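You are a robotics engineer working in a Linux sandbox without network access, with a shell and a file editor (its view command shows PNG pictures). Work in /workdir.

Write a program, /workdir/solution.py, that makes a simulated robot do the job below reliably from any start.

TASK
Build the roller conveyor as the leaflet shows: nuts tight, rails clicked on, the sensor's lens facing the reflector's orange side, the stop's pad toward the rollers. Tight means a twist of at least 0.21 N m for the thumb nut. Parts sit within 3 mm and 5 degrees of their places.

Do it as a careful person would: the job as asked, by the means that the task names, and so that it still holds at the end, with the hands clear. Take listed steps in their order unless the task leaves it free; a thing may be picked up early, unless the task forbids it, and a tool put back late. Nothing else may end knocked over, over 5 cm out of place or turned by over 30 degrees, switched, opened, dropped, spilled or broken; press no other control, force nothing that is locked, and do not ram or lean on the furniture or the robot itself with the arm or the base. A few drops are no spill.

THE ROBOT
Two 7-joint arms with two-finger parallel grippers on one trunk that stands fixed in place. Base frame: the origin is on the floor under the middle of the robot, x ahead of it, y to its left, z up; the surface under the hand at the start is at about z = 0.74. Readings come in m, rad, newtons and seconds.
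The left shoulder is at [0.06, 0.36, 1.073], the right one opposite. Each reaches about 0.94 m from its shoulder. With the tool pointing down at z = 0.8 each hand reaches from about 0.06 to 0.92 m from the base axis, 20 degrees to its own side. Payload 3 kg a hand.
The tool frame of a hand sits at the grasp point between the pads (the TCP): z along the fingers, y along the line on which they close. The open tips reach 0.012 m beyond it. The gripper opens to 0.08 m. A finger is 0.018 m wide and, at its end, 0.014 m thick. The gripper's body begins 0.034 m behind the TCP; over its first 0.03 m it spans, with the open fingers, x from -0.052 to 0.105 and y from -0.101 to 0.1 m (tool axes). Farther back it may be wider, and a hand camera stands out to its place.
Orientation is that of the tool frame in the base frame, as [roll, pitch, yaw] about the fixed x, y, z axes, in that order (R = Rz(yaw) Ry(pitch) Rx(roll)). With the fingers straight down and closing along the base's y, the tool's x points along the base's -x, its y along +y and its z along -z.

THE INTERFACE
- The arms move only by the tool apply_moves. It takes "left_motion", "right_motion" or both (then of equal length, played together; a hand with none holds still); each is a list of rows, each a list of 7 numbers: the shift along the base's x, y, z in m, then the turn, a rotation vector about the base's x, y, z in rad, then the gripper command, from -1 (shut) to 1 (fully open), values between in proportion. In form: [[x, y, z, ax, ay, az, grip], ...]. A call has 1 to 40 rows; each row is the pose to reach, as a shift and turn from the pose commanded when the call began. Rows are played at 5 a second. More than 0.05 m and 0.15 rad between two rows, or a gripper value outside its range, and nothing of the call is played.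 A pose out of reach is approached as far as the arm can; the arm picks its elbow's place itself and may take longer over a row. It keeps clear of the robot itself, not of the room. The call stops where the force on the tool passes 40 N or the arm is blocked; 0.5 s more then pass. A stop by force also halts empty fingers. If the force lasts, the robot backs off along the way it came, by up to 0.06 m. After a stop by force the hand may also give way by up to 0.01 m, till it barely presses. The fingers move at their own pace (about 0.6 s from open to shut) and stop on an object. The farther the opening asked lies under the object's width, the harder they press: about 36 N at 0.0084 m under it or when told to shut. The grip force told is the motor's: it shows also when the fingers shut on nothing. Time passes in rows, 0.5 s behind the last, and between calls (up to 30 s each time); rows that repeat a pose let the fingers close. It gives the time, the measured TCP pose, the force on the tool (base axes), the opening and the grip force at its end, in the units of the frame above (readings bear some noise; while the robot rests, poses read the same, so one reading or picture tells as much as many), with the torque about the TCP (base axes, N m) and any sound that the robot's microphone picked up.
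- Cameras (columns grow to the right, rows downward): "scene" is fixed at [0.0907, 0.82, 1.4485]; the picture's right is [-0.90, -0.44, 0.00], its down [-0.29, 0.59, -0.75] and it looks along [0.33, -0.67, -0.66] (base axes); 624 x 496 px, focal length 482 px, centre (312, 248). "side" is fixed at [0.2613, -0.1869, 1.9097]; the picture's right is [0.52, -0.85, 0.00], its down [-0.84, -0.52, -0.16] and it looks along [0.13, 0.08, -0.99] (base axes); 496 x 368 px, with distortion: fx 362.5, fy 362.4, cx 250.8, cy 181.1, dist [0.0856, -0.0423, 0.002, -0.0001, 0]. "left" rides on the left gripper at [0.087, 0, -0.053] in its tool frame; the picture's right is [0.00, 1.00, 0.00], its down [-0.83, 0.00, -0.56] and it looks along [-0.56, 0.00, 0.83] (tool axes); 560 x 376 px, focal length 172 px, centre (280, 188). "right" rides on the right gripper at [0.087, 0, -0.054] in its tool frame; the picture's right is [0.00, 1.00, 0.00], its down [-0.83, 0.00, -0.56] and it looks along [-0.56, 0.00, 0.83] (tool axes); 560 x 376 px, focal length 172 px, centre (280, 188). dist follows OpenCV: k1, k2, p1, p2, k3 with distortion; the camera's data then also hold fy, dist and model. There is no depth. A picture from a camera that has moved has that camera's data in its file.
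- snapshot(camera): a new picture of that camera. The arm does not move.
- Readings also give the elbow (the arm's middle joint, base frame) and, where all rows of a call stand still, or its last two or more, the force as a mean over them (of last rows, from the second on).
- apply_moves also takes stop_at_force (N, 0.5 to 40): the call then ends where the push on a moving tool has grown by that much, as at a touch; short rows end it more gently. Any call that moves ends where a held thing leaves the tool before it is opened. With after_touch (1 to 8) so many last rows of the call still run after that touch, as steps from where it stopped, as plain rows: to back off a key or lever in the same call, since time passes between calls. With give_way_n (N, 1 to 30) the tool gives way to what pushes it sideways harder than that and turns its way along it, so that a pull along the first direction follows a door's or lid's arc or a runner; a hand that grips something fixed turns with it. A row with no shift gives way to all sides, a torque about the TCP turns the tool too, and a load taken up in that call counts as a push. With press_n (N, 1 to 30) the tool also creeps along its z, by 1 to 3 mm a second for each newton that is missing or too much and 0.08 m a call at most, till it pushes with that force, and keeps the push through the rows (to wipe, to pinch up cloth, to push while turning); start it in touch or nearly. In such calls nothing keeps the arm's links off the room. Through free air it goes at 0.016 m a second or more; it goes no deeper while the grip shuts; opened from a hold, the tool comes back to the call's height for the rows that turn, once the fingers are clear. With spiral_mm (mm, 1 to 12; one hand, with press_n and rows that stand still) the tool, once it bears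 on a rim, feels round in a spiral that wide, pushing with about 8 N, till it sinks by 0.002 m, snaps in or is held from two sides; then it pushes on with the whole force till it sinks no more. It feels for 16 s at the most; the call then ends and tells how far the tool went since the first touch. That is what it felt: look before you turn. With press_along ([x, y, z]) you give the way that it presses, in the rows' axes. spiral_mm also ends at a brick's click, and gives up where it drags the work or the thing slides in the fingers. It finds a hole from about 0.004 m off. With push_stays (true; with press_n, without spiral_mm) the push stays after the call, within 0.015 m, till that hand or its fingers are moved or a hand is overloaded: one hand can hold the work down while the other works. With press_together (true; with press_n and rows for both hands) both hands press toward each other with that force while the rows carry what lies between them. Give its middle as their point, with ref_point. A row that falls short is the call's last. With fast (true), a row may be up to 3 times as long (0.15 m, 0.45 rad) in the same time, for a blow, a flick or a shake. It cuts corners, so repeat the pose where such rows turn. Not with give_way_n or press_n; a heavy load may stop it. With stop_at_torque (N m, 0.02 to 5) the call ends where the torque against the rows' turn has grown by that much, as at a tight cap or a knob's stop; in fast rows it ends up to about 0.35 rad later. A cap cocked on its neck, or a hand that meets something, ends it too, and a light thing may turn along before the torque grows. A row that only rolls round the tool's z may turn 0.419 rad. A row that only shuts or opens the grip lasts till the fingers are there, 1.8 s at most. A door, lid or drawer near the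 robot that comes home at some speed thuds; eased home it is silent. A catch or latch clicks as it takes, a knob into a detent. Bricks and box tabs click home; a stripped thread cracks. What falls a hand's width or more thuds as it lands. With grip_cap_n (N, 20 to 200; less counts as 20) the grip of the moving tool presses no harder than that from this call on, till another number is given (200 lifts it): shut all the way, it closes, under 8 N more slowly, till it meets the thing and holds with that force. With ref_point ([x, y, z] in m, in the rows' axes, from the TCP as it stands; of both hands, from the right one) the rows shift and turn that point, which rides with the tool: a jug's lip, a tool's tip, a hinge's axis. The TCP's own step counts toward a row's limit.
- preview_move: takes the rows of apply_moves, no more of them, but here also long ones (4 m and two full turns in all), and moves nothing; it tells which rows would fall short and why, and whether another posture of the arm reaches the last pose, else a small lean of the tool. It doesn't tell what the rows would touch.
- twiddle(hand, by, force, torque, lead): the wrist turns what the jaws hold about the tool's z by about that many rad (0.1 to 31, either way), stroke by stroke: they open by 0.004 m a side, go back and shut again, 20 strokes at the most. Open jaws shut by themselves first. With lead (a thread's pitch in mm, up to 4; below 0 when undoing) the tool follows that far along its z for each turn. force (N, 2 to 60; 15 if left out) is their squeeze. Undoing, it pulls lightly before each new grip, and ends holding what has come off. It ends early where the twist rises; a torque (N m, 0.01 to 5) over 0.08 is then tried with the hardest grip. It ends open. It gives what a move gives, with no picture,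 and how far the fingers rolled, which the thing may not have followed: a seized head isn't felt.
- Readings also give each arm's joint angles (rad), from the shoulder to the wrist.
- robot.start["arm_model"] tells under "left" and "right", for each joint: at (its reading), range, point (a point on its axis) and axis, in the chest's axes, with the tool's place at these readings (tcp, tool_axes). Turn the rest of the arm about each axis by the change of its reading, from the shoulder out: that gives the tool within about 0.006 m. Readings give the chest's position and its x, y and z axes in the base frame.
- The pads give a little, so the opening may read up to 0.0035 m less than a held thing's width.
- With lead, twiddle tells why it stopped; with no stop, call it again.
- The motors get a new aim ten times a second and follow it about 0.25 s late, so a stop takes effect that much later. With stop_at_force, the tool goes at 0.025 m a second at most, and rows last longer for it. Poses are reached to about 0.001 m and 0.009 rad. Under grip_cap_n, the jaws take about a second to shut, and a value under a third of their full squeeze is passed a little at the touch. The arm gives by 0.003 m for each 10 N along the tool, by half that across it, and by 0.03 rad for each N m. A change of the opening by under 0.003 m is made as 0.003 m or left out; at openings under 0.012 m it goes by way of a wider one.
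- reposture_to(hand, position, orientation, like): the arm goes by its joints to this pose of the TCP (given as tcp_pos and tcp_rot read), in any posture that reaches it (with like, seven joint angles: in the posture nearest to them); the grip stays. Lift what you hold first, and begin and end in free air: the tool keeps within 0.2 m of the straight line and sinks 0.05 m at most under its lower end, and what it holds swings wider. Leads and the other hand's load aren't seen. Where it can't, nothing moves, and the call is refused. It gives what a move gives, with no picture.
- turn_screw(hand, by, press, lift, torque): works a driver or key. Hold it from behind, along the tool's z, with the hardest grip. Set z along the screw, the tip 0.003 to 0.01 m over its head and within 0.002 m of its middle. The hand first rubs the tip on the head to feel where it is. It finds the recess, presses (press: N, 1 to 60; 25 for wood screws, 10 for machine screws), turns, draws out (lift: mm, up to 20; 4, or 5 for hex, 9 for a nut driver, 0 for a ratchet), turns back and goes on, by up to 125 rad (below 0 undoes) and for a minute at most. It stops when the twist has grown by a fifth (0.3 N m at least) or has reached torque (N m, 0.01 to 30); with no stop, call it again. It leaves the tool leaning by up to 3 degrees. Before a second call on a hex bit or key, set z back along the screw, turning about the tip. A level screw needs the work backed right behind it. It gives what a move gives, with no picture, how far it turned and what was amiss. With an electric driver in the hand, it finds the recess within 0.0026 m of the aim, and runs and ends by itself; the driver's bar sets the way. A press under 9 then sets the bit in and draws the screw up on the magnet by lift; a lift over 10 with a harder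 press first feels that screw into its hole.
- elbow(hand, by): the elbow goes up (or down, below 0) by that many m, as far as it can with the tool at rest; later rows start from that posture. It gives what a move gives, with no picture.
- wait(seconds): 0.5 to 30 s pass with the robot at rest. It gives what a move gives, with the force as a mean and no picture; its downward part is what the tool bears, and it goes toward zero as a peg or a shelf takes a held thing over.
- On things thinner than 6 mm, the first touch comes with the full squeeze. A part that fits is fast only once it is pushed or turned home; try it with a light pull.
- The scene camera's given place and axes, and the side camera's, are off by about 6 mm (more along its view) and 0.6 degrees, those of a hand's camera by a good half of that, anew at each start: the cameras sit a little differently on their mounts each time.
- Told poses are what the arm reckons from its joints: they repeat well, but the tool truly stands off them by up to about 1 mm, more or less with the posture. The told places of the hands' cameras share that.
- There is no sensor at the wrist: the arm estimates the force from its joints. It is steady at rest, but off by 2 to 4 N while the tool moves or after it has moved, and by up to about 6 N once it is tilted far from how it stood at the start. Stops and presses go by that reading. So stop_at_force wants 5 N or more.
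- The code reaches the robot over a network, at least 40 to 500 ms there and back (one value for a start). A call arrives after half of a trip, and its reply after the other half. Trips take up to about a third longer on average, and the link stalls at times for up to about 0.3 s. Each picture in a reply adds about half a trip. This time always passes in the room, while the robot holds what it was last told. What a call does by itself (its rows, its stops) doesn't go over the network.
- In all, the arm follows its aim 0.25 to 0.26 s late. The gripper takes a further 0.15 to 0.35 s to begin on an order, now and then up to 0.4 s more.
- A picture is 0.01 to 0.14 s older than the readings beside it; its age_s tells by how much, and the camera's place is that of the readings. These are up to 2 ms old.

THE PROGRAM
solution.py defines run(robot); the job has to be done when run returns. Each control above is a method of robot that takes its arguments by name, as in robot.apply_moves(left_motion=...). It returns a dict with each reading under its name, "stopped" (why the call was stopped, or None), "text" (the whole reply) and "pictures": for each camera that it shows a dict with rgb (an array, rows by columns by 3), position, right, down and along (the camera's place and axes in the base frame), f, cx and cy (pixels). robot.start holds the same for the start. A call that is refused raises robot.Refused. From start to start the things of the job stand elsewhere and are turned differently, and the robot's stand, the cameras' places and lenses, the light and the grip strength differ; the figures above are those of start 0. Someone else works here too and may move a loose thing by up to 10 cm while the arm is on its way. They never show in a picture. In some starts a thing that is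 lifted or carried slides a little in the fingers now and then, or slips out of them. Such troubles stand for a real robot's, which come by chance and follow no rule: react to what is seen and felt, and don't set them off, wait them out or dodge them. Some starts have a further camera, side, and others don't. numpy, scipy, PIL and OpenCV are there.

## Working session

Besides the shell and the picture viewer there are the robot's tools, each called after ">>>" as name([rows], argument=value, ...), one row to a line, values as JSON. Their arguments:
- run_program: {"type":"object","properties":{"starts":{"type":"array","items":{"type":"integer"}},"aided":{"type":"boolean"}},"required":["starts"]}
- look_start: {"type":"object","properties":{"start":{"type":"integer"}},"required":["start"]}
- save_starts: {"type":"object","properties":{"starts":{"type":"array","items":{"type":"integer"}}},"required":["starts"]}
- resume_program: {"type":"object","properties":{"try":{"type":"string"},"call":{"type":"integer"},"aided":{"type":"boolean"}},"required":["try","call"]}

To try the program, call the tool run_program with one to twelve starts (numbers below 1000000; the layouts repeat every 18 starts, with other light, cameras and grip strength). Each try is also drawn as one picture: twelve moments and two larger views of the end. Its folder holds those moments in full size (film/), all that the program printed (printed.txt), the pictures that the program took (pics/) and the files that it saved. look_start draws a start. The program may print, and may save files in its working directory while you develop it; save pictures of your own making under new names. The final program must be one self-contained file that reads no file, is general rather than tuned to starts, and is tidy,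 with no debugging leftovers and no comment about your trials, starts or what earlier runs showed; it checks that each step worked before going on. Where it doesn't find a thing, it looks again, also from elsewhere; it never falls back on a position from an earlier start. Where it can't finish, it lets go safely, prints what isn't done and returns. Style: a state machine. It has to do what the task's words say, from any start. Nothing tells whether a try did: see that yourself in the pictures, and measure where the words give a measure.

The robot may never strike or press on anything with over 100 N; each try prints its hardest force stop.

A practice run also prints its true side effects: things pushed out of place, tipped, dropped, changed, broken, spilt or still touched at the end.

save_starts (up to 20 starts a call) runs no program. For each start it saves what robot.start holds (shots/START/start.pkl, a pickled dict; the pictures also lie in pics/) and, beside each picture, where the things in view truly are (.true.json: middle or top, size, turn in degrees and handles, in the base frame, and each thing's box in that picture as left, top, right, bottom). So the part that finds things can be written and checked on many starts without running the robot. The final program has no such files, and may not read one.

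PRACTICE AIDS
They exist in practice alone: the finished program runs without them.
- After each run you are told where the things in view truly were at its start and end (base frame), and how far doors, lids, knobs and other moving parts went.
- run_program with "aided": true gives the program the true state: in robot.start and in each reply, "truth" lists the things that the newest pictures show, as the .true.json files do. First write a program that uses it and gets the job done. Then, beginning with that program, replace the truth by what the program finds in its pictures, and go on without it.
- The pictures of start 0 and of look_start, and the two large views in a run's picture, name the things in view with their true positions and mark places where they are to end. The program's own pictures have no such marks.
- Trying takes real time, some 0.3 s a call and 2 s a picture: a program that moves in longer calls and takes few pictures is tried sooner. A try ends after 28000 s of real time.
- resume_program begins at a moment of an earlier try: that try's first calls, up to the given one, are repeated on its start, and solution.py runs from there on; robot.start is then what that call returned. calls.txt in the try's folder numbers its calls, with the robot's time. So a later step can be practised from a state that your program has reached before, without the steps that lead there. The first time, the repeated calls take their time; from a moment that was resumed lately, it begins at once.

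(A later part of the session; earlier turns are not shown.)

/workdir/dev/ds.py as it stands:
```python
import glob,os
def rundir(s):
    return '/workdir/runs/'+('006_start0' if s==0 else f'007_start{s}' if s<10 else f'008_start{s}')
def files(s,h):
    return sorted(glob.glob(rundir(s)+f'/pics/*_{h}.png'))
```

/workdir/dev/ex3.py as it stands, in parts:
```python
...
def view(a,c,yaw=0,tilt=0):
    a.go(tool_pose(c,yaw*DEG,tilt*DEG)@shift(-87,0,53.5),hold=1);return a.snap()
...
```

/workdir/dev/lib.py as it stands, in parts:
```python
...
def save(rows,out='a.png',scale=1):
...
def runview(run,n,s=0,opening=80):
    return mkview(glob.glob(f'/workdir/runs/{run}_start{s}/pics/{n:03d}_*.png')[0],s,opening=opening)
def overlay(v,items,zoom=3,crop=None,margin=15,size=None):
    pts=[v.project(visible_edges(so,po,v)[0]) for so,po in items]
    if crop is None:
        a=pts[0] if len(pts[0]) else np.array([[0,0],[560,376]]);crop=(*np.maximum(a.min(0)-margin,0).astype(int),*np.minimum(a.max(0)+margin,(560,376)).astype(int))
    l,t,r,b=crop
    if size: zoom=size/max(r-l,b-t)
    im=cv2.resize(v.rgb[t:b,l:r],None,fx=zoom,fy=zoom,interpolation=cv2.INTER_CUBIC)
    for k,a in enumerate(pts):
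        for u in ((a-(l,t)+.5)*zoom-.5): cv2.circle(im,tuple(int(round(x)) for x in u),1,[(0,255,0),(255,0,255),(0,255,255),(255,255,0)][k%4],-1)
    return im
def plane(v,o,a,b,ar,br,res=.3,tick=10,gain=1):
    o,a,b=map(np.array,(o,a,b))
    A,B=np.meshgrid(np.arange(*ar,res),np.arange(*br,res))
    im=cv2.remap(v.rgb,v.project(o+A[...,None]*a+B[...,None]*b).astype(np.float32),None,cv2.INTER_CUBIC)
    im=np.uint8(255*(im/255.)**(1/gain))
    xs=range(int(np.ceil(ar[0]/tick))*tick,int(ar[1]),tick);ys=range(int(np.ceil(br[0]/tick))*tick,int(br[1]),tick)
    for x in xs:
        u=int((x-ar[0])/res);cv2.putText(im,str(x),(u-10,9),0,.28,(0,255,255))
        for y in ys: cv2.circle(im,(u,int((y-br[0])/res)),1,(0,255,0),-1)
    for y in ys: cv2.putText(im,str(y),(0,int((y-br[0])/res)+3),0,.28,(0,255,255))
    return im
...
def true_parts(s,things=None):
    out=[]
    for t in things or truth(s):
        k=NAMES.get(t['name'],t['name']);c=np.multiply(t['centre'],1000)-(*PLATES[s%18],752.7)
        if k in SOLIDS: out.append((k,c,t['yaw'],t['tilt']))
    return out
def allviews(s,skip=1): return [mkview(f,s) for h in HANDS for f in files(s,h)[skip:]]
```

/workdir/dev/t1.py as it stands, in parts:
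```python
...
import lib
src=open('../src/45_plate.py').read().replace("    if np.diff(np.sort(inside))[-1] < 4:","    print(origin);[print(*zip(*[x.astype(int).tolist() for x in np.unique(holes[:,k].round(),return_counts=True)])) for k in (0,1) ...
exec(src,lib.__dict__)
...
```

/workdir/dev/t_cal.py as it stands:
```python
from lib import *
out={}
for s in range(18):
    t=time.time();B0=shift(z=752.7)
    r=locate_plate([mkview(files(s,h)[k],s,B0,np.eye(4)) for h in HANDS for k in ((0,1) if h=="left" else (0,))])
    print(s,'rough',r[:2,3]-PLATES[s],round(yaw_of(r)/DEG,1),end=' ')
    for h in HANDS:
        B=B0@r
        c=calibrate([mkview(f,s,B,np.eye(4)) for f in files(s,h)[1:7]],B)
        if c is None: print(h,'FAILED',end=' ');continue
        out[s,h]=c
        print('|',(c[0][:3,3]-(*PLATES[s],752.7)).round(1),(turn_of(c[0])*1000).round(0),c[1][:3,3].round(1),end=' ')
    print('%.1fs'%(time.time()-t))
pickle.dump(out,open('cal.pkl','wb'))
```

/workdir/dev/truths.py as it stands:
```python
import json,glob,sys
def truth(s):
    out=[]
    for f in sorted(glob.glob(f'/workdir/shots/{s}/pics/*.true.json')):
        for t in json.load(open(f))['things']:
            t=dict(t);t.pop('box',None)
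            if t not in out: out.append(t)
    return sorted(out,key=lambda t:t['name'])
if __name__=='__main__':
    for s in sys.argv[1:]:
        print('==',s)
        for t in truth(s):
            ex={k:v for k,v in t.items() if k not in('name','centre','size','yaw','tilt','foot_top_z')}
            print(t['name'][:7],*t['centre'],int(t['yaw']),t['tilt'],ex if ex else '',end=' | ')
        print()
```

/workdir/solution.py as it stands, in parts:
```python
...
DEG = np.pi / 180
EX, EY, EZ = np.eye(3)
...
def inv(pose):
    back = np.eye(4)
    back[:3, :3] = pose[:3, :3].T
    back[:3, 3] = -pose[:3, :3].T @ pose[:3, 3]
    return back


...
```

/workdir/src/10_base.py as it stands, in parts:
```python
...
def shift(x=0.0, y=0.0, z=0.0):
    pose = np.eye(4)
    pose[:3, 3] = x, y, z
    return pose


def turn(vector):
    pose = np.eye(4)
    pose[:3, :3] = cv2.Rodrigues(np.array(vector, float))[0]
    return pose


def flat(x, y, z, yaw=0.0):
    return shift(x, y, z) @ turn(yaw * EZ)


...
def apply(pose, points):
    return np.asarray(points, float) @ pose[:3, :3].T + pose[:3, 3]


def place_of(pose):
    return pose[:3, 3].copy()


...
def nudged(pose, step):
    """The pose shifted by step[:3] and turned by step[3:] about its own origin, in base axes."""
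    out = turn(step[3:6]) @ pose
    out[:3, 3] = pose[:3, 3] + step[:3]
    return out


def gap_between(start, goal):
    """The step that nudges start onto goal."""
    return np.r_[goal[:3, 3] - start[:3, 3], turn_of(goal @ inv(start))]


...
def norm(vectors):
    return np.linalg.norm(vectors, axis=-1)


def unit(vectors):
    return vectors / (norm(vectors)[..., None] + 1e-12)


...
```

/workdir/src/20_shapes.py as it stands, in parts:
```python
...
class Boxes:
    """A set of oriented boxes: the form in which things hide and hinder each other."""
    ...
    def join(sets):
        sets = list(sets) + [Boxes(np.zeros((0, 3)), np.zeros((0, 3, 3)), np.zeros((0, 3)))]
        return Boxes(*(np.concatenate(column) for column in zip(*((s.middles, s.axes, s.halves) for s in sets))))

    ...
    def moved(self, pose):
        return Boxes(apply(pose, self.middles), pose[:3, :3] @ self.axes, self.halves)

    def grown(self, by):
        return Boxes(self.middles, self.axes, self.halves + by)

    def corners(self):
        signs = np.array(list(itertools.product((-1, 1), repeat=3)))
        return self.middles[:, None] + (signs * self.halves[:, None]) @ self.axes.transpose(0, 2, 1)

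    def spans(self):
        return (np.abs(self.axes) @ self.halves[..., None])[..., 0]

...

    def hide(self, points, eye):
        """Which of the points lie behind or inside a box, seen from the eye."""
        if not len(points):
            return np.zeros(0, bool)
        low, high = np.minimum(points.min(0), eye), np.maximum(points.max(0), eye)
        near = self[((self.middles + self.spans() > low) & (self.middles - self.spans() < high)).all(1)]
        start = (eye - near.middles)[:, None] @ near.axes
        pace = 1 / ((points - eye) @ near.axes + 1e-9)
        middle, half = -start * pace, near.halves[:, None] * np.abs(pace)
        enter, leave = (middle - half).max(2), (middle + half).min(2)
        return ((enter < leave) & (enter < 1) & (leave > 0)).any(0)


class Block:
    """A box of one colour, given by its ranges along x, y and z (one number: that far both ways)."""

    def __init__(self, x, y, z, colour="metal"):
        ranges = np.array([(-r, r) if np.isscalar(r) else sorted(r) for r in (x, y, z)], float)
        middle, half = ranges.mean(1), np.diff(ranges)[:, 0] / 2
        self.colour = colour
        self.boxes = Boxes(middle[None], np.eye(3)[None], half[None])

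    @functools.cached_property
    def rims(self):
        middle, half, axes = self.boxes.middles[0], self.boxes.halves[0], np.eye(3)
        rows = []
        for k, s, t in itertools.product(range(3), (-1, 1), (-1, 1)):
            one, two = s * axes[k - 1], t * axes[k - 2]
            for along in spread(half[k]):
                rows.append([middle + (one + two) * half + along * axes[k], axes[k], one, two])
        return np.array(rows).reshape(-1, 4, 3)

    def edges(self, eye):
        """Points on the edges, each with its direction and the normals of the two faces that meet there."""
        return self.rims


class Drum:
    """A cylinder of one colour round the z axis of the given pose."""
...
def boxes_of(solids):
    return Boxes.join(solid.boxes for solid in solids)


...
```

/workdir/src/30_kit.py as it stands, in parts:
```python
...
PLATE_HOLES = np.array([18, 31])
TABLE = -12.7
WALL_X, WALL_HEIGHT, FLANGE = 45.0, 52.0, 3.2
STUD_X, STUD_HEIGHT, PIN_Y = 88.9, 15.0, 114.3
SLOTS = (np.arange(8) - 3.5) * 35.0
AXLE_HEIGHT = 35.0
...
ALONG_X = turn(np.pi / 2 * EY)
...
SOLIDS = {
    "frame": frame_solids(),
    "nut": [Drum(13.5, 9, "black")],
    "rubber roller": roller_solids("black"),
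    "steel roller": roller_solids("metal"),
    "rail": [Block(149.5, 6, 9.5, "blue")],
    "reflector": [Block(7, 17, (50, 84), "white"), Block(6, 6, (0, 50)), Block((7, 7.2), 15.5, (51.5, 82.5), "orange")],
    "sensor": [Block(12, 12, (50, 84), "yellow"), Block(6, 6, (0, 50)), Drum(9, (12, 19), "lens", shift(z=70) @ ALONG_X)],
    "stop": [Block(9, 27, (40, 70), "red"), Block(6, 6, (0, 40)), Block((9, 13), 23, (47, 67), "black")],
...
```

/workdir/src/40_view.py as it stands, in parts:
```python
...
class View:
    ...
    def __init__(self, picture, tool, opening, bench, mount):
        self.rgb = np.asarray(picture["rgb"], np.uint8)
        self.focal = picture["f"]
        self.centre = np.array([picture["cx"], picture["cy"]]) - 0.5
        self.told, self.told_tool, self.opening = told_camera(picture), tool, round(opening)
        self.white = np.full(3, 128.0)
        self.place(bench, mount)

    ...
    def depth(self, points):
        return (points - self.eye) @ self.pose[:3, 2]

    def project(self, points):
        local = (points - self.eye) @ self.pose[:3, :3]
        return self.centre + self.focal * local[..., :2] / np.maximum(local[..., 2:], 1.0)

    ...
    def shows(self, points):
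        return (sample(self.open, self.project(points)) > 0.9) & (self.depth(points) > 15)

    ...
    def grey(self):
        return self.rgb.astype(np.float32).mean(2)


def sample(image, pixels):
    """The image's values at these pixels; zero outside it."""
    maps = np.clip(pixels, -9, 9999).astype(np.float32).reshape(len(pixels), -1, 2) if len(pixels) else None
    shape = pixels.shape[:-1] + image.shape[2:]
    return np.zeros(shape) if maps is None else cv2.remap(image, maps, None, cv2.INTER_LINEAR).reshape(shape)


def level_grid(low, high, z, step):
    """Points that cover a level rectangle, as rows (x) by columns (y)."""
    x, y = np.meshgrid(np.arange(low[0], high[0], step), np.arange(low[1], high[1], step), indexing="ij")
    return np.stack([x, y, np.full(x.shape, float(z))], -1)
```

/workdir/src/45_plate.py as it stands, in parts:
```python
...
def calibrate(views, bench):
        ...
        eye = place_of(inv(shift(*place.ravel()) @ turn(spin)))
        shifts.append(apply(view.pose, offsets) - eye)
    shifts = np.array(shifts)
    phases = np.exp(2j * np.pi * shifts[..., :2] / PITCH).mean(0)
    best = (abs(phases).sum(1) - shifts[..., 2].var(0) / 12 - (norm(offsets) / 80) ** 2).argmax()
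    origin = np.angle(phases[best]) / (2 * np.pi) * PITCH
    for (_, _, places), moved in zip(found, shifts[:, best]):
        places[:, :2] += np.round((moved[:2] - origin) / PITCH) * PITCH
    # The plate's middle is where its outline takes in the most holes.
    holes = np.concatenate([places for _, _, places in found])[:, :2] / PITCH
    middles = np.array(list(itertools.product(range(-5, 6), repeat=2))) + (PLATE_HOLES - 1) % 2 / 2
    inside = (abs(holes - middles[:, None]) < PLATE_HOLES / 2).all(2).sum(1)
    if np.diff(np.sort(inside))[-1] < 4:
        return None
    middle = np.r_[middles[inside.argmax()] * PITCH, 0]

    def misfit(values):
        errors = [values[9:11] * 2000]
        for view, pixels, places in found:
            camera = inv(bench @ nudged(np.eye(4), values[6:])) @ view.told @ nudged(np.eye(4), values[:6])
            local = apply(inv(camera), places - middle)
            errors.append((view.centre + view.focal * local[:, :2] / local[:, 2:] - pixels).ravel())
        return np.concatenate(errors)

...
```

```bash
cd /workdir && python - <<'E'
s=open('src/45_plate.py').read()
a=s.index("    # The plate's middle is");b=s.index("    def misfit")
s=s[:a]+'''    # The plate's middle is where its outline takes in the most holes and the fewest places without one.
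    holes = np.concatenate([places for _, _, places in found])
    lattice = level_grid((-16 * PITCH, -22 * PITCH), (16 * PITCH, 22 * PITCH), 0, PITCH).reshape(-1, 3)
    watched = sum(view.shows(lattice) & (norm(lattice - view.eye) < 280) for view, _, _ in found)
    middles = (np.array(list(itertools.product(range(-5, 6), repeat=2))) + (PLATE_HOLES - 1) % 2 / 2) * PITCH
    inside = (abs(np.r_[holes, lattice][:, :2] - middles[:, None]) < PLATE_HOLES * PITCH / 2).all(2)
    merit = inside @ np.r_[np.ones(len(holes)), -0.3 * watched]
    if np.diff(np.sort(merit))[-1] < 4:
        return None
    middle = np.r_[middles[merit.argmax()], 0]

'''+s[b:]
open('src/45_plate.py','w').write(s)
E
cd dev; python t_cal.py | cut -c1-150 | sed -n '4p;12p'; python t_col.py | tail -14
```

```text
3 rough [-8.4 -0.1] 0.3 | [ 0.4 -0.8  0.5] [-3.  1.  1.] [-4.8  4.1 -0.2] | [-0.1  0.2  0.6] [-1. -0. -0.] [-1.7  0.1 -5. ] 1.1s
11 rough [ 6.3  -5.22] 0.3 | [0.6 0.6 0.1] [ 0.  1. -0.] [-1.6 -1.7 -2. ] | [-0.1  0.4  2.6] [1. 0. 0.] [ 1.  -0.1 -3.4] 1.1s
13 left [102 105  87 100 100  99  99 124 113 116 112 112] 0.26 -0.3 0.012 0.013
14 left [ 94 107 100 115 106  99 108 121 129 117 124 123] 0.24 -0.25 0.012 0.015
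15 left [113 107 104 110 114 116 114 117 123 113 114 105] 0.17 -0.31 0.006 0.013
16 left [ 84  92  90  87  99  83  93 112 100 101 103  91] 0.22 -0.23 0.004 0.016
17 left [ 88  95  98  96  98  97  87 103 112 116 108  88] 0.27 -0.34 0.011 0.017
rubber roller 1446 v [-0.97 -0.81 -0.69 -0.6  -0.53] a [0.07 0.09 0.1  0.12 0.14] b [-0.09 -0.07 -0.05 -0.03 -0.01]
steel roller 4962 v [0.29 0.42 0.62 0.85 0.98] a [0.08 0.09 0.1  0.11 0.12] b [-0.11 -0.09 -0.07 -0.05 -0.03]
table 6895 v [0.04 0.26 0.34 0.39 0.44] a [0.09 0.3  0.31 0.33 0.34] b [-0.36 -0.34 -0.32 -0.29 -0.06]
nut 1404 v [-1.08 -0.68 -0.55 -0.41 -0.27] a [0.08 0.09 0.11 0.13 0.16] b [-0.1  -0.07 -0.05 -0.03 -0.01]
reflector 672 v [0.31 0.42 0.53 0.65 0.82] a [0.11 0.12 0.13 0.16 0.75] b [-1.   -0.17 -0.13 -0.11 -0.1 ]
tray 2188 v [0.25 0.56 0.7  0.78 0.86] a [0.1  0.1  0.11 0.12 0.13] b [-0.12 -0.11 -0.1  -0.09 -0.07]
rail 384 v [-0.45 -0.12  0.35  0.41  0.45] a [-0.47 -0.42 -0.38 -0.33 -0.29] b [0.45 0.47 0.5  0.53 0.58]
sensor 540 v [0.13 0.42 0.6  0.75 0.83] a [0.27 0.29 0.31 0.34 0.36] b [-2.33 -1.95 -1.71 -1.33 -1.03]
stop 558 v [0.31 0.52 0.61 0.69 0.74] a [0.77 0.87 1.01 1.15 1.27] b [-0.17 -0.14 -0.11 -0.09 -0.07]
```

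```bash
cd /workdir && python - <<'E'
s=open('src/40_view.py').read()
s=s.replace("        self.white = np.full(3, 128.0)\n","")
s=s.replace('''        return self.rgb.astype(np.float32).mean(2)

''','''        return self.rgb.astype(np.float32).mean(2)

    @functools.cached_property
    def white(self):
        """What a grey as bright as the table top looks like; it takes out exposure and colour cast."""
        spots = level_grid(*TABLE_TOP, TABLE, 8).reshape(-1, 3)
        colours = sample(self.rgb, self.project(spots[self.shows(spots) & (norm(spots - self.eye) < 450)])) + 2.0
        redness, blueness = np.log(colours[:, ::2] / colours[:, 1:2]).T
        brown = (abs(redness - 0.24) < 0.15) & (abs(blueness + 0.3) < 0.18) & (redness - blueness > 0.33)
        return np.float32((np.median(colours[brown], 0) if brown.sum() > 20 else (125, 100, 75)) * TABLE_TO_GREY)

    @functools.cached_property
    def colours(self):
        """For each colour of the kit, how well each pixel matches it, from 0 to 1."""
        logs = np.log((cv2.GaussianBlur(self.rgb.astype(np.float32), (0, 0), 0.7) + 2) / self.white)
        light, red, blue = logs.max(2), logs[..., 0] - logs[..., 1], logs[..., 2] - logs[..., 1]
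        tint = np.hypot(red, blue)
        return {
            "blue": ramp(blue - red, 0.3, 0.7),
            "yellow": ramp(blue, -0.6, -0.95) * ramp(red, 0.55, 0.42),
            "red": ramp(red, 0.42, 0.62) * ramp(blue, -0.65, -0.4),
            "orange": ramp(red, 0.38, 0.52) * ramp(blue, -0.4, -0.65),
            "black": ramp(light, -0.35, -0.6) * ramp(tint, 0.36, 0.2),
            "white": ramp(light, -0.55, -0.3) * ramp(tint, 0.26, 0.16),
            "table": ramp(np.hypot(red - 0.22, blue + 0.26), 0.2, 0.1),
            "metal": ramp(tint, 0.7, 0.5) * ramp(light, -0.9, -0.5),
        }

    @functools.cached_property
    def slopes(self):
        """The picture's slopes to the right and downward, in brightness and in two stressed tints."""
        mix = np.float32([[1 / 3, 1 / 3, 1 / 3], [1.5, -1.5, 0], [0.75, 0.75, -1.5]])
        image = cv2.GaussianBlur(cv2.transform(self.rgb / self.white, mix), (0, 0), 0.6)
        return [cv2.Sobel(image, cv2.CV_32F, 1 - k, k) / 8 for k in (0, 1)]

    def sharpness(self, pixels, across):
        """How clearly the picture changes at these pixels in the given direction alone."""
        right, down = (sample(slope, pixels) for slope in self.slopes)
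        x, y = across[..., :1], across[..., 1:]
        return np.maximum(norm(right * x + down * y) - 1.3 * norm(right * y - down * x), 0)


def ramp(values, none, full):
    return np.clip((values - none) / (full - none), 0, 1)

''')
open('src/40_view.py','w').write(s)
s=open('src/30_kit.py').read()
s=s.replace("TABLE = -12.7\n","TABLE = -12.7\nTABLE_TOP = ((-255, -610), (430, 620))\nTABLE_TO_GREY = np.exp([0, 0.22, 0.48])\n")
s=s.replace('Drum(9, (12, 19), "lens", shift(z=70) @ ALONG_X)]','Drum(9, (12, 18), "black", shift(z=70) @ ALONG_X),\n               Drum(6.5, (18, 19), "red", shift(z=70) @ ALONG_X)]')
open('src/30_kit.py','w').write(s)
s=open('src/20_shapes.py').read()
a=s.index("    def hide(");b=s.index("class Block")
s=s[:a]+'''    def entries(self, eye, rays):
        """For each box and ray: after how many lengths the ray enters the box, or infinity."""
        start = (eye - self.middles)[:, None] @ self.axes
        pace = 1 / (rays @ self.axes + 1e-9)
        middle, half = -start * pace, self.halves[:, None] * np.abs(pace)
        enter, leave = (middle - half).max(2), (middle + half).min(2)
        return np.where((enter < leave) & (leave > 0), enter, np.inf)

    def hide(self, points, eye):
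        """Which of the points lie behind or inside a box, seen from the eye."""
        low, high = np.r_[points, [eye]].min(0), np.r_[points, [eye]].max(0)
        near = self[((self.middles + self.spans() > low) & (self.middles - self.spans() < high)).all(1)]
        return (near.entries(eye, points - eye) < 1).any(0)


'''+s[b:]
open('src/20_shapes.py','w').write(s)
E
cat > src/50_fit.py <<'E'


# ---------------------------------------------------------------- fitting a shape to pictures

class Outline:
    """The points on a shape's edges that one view shows, and what the picture holds across them."""

    def __init__(self, solids, pose, view, others):
        eye = apply(inv(pose), view.eye)
        edges = [solid.edges(eye) for solid in solids]
        colour = np.repeat([solid.colour for solid in solids], [len(rows) for rows in edges])
        point, along, one, two = np.concatenate(edges).transpose(1, 0, 2)
        facing = np.array([((eye - point) * face).sum(1) > 0 for face in (one, two)])
        placed, outward, own = apply(pose, point), one + two, boxes_of(solids)
        keep = np.flatnonzero(facing.any(0) & view.shows(placed))
        for face, other in ((one, two), (two, one)):
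            probe = point[keep] + 0.3 * face[keep] - 0.1 * other[keep]
            keep = keep[~(abs((probe - own.middles[:, None]) @ own.axes) < own.halves[:, None]).all(2).any(0)]
        keep = keep[~own.hide(point[keep] + 0.2 * outward[keep], eye) & ~others.hide(placed[keep], view.eye)]
        self.view, self.points, self.colour = view, placed[keep], colour[keep]
        self.pixels = view.project(self.points)
        along, outward = (view.project(self.points + 0.1 * way[keep] @ pose[:3, :3].T) - self.pixels
                          for way in (along, outward))
        self.across = unit(along[:, ::-1] * (1, -1))
        self.across *= np.where((self.across * outward).sum(1) < 0, -1, 1)[:, None]
        self.bounding = ~facing.all(0)[keep]
        self.weight = np.where(self.bounding, 1, 0.4) * np.minimum(10 * norm(along), 1.5)
        self.scale = view.focal / view.depth(self.points)

    def evidence(self, offsets):
        """Edge strength at these offsets (pixels) across the outline, and its worth given the colour inside."""
        across = self.across[:, None]
        pixels = self.pixels[:, None] + offsets[..., None] * across
        strength = self.view.sharpness(pixels, across)
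        worth = strength / (strength + 0.015)
        for name in set(self.colour) - {"metal"}:
            mine = (self.colour == name) & self.bounding
            inside, outside = (sample(self.view.colours[name], (pixels + k * across)[mine]) for k in (-2, 2.5))
            worth[mine] *= (0.05 + 0.95 * inside) * (1 - 0.5 * outside)
        return strength, worth

    def matches(self, reach):
        """For each point, the offsets of the picture's edges within reach (mm) and their worth."""
        count = int(min(reach * self.scale.max(), 24)) + 3
        offsets = np.arange(-count, count + 1.0)
        strength, worth = self.evidence(offsets)
        before, here, after = strength[:, :-2], strength[:, 1:-1], strength[:, 2:]
        peak = (here > before) & (here >= after)
        exact = offsets[1:-1] + np.where(peak, 0.5 * (before - after) / (before + after - 2 * here - 1e-9), 0)
        return exact, worth[:, 1:-1] * peak * here / (ndimage.maximum_filter1d(here, 7) + 1e-9)

    def leverage(self, origin):
        """How far each point moves across the outline for each unit of a nudge."""
        moves = [np.broadcast_to(way, self.points.shape) for way in np.eye(3)]
        moves += [np.cross(way, self.points - origin) for way in np.eye(3)]
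        return np.transpose([((self.view.project(self.points + 1e-4 * move) - self.pixels) * self.across).sum(1) * 1e4
                             for move in moves])


def outlines(solids, pose, views, others):
    return [line for view in views if len((line := Outline(solids, pose, view, others)).points) > 4]


def fit(solids, pose, views, others, leeway, reaches=(5, 2, 1), axes=np.eye(3)):
    """The pose near the given one whose edges lie best on those of the views.

    leeway: how far it may plausibly be off along and about the axes (mm, degrees).
    """
    first = pose
    restraint = np.kron(np.eye(2), axes.T) / (np.array(leeway) * (1, 1, 1, DEG, DEG, DEG))[:, None]
    restraint = restraint.T @ restraint
    for reach in reaches:
        lines = [(line, line.leverage(place_of(pose)), *line.matches(2 * reach))
                 for line in outlines(solids, pose, views, others)]
        step = np.zeros(6)
        for blur in reach * np.array([1, 0.8, 0.6, 0.5, 0.4]):
            normal, pull = restraint.copy(), -restraint @ gap_between(first, pose)
            for line, leverage, offsets, worth in lines:
                width = np.maximum(blur * line.scale, 0.6)
                trust = worth ** 2 * np.exp(-0.5 * ((offsets - (leverage @ step)[:, None]) / width[:, None]) ** 2)
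                total = trust.sum(1) + 1e-9
                weighted = leverage.T * line.weight * total / (total + 0.1) / (2 * width ** 2)
                normal += weighted @ leverage
                pull += weighted @ ((trust * offsets).sum(1) / total)
            step = np.linalg.solve(normal, pull)
        pose = nudged(pose, step)
    return pose


def edge_support(solids, pose, views, others):
    """The share of the shape's visible edges that the views bear out, and how much of them is visible."""
    lines = outlines(solids, pose, views, others)
    total = sum(line.weight.sum() for line in lines)
    borne = 0.0
    for line in lines:
        offsets, worth = line.matches(1)
        slack = np.maximum(0.7 * line.scale, 0.8)[:, None]
        borne += line.weight @ (worth * np.exp(-0.5 * (offsets / slack) ** 2)).max(1)
    return borne / (total + 2), total


def colour_support(solids, pose, views, others):
    """For each colour of the shape that is in sight: the share of its pixels that have that colour."""
    own = boxes_of(solids).moved(pose)
    colour = np.repeat([solid.colour for solid in solids], [len(solid.boxes.halves) for solid in solids])
    points = own.grown(-0.4 * own.halves).corners().reshape(-1, 3)
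    points = np.r_[points, own.middles, (points + np.roll(points, 1, 0)) / 2]
    found = {}
    for view in views:
        entries = own.entries(view.eye, points - view.eye)
        hit = np.isfinite(entries.min(0))
        surface = view.eye + (points - view.eye)[hit] * entries.min(0)[hit, None]
        seen = view.shows(surface) & ~others.hide(surface, view.eye)
        names = colour[entries.argmin(0)][hit][seen]
        for name in set(names):
            found.setdefault(name, []).extend(sample(view.colours[name], view.project(surface[seen][names == name])))
    return {name: np.mean(values) for name, values in found.items() if len(values) > 3}
E
cd dev; python - <<'E'
s=open('lib.py').read()
s=s.replace("v.project(visible_edges(so,po,v)[0])","Outline(so,po,v,NONE).pixels")
s+="NONE=Boxes.join([])\n"
open('lib.py','w').write(s)
E
cat > t1.py <<'E'
from lib import *
V=[runview('004',n) for n in (58,63,65)]+[runview('011',n,opening=o) for n,o in ((114,4),(120,20),(301,27))]
rows=[]
S=SOLIDS['sensor']
p=flat(-189,-33,10,-66*DEG-np.pi/2)
best=[]
for yaw in (-156,-66,114,24):
  p=flat(-189,-33,9,yaw*DEG)@turn(99*DEG*EY)@turn(np.pi*EZ)@shift(-3.5,0,-42)
  q=fit(S,p,V,NONE,(9,9,9,20,20,20),(8,5,2,1));best.append((edge_support(S,q,V,NONE)[0],q));print(yaw,best[-1][0])
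q=max(best,key=lambda b:b[0])[1];print(q,apply(q,(3.5,0,42)),colour_support(S,q,V,NONE))
rows.append([overlay(v,[(S,q)],size=320) for v in V])
S=SOLIDS['stop'];best=[]
for yaw in (88,-92):
  p=flat(-165,35,22.3,yaw*DEG)@turn(np.pi*EX)@shift(-2,0,-35)
  t=time.time();q=fit(S,p,V,NONE,(9,9,9,20,20,20));best.append((edge_support(S,q,V,NONE)[0],q));print(yaw,best[-1][0],time.time()-t,colour_support(S,q,V,NONE))
q=max(best,key=lambda b:b[0])[1];print(q,apply(q,(2,0,35)))
rows.append([overlay(v,[(S,q)],size=320) for v in V])
s=3;V=allviews(s)
for k,c,yaw,tilt in true_parts(s):
  if k in('sensor','reflector'):
    S=SOLIDS[k];W=sorted([v for v in V if v.shows(c[None]+(0,0,30))[0]],key=lambda v:norm(v.eye-c))[:6];best=[]
    for d in range(4):
        q=fit(S,flat(*c,(yaw+90*d)*DEG)@shift(-3.5*(k=='sensor'),0,-42),W,NONE,(9,9,3,2,2,20));best.append((edge_support(S,q,W,NONE)[0]+min(colour_support(S,q,W,NONE).values()),q));print(k,d,best[-1][0],colour_support(S,q,W,NONE))
    q=max(best,key=lambda b:b[0])[1];print(c,apply(q,(3.5*(k=='sensor'),0,42)))
    rows.append([overlay(v,[(S,q)],size=320) for v in W])
save(rows)
E
python t1.py | sed 's/np.float32//g;s/np.str_//g'
```

```text
-156 0.5328684594652785
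-66 0.06572372749689415
114 0.08713910249997925
24 0.1132715637264208
[[  -0.16   -0.41   -0.9  -151.53]
 [  -0.01    0.91   -0.41  -15.84]
 [   0.99   -0.06   -0.15   13.72]
 [   0.      0.      0.      1.  ]] [-189.87  -33.09   10.71] {('black'): (0.08113079), ('metal'): (0.99544734), ('red'): (0.9847096), ('yellow'): (0.98431844)}
88 0.5419353360463341 0.029327392578125 {('metal'): (0.9348147), ('red'): (0.98989534)}
-92 0.44350324297527355 0.02646160125732422 {('black'): (0.0093299635), ('metal'): (0.995252), ('red'): (0.9857822)}
[[   0.07    1.      0.01 -165.23]
 [   1.     -0.07    0.02   31.91]
 [   0.02    0.01   -1.     56.71]
 [   0.      0.      0.      1.  ]] [-164.88   34.51   21.75]
sensor 0 0.4813749600859256 {('black'): (0.0), ('metal'): (0.9516917), ('red'): (0.0), ('yellow'): (0.99874043)}
sensor 1 0.5992285856622012 {('black'): (0.11251469), ('metal'): (0.9664962), ('yellow'): (0.9842303), ('red'): (0.63430023)}
sensor 2 0.42486014180595033 {('black'): (0.0), ('metal'): (0.9666672), ('yellow'): (0.97117025), ('red'): (0.0)}
sensor 3 0.41284511390707085 {('black'): (0.0), ('red'): (0.0), ('yellow'): (0.9692461), ('metal'): (0.9846293)}
[-207.    54.    29.3] [-208.12   53.77   29.48]
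reflector 0 0.1788944032791286 {('metal'): (0.99876225), ('white'): (0.93536377), ('orange'): (0.0)}
reflector 1 0.4773119424008458 {('metal'): (0.99964166), ('white'): (0.9959836), ('orange'): (0.0)}
reflector 2 0.19131669587659272 {('metal'): (0.9988636), ('white'): (0.9059099), ('orange'): (0.0)}
reflector 3 0.5787428579844961 {('metal'): (0.9997835), ('white'): (0.99979293), ('orange'): (0.0)}
[-220.   -69.    29.3] [-220.38  -69.45   28.97]
```

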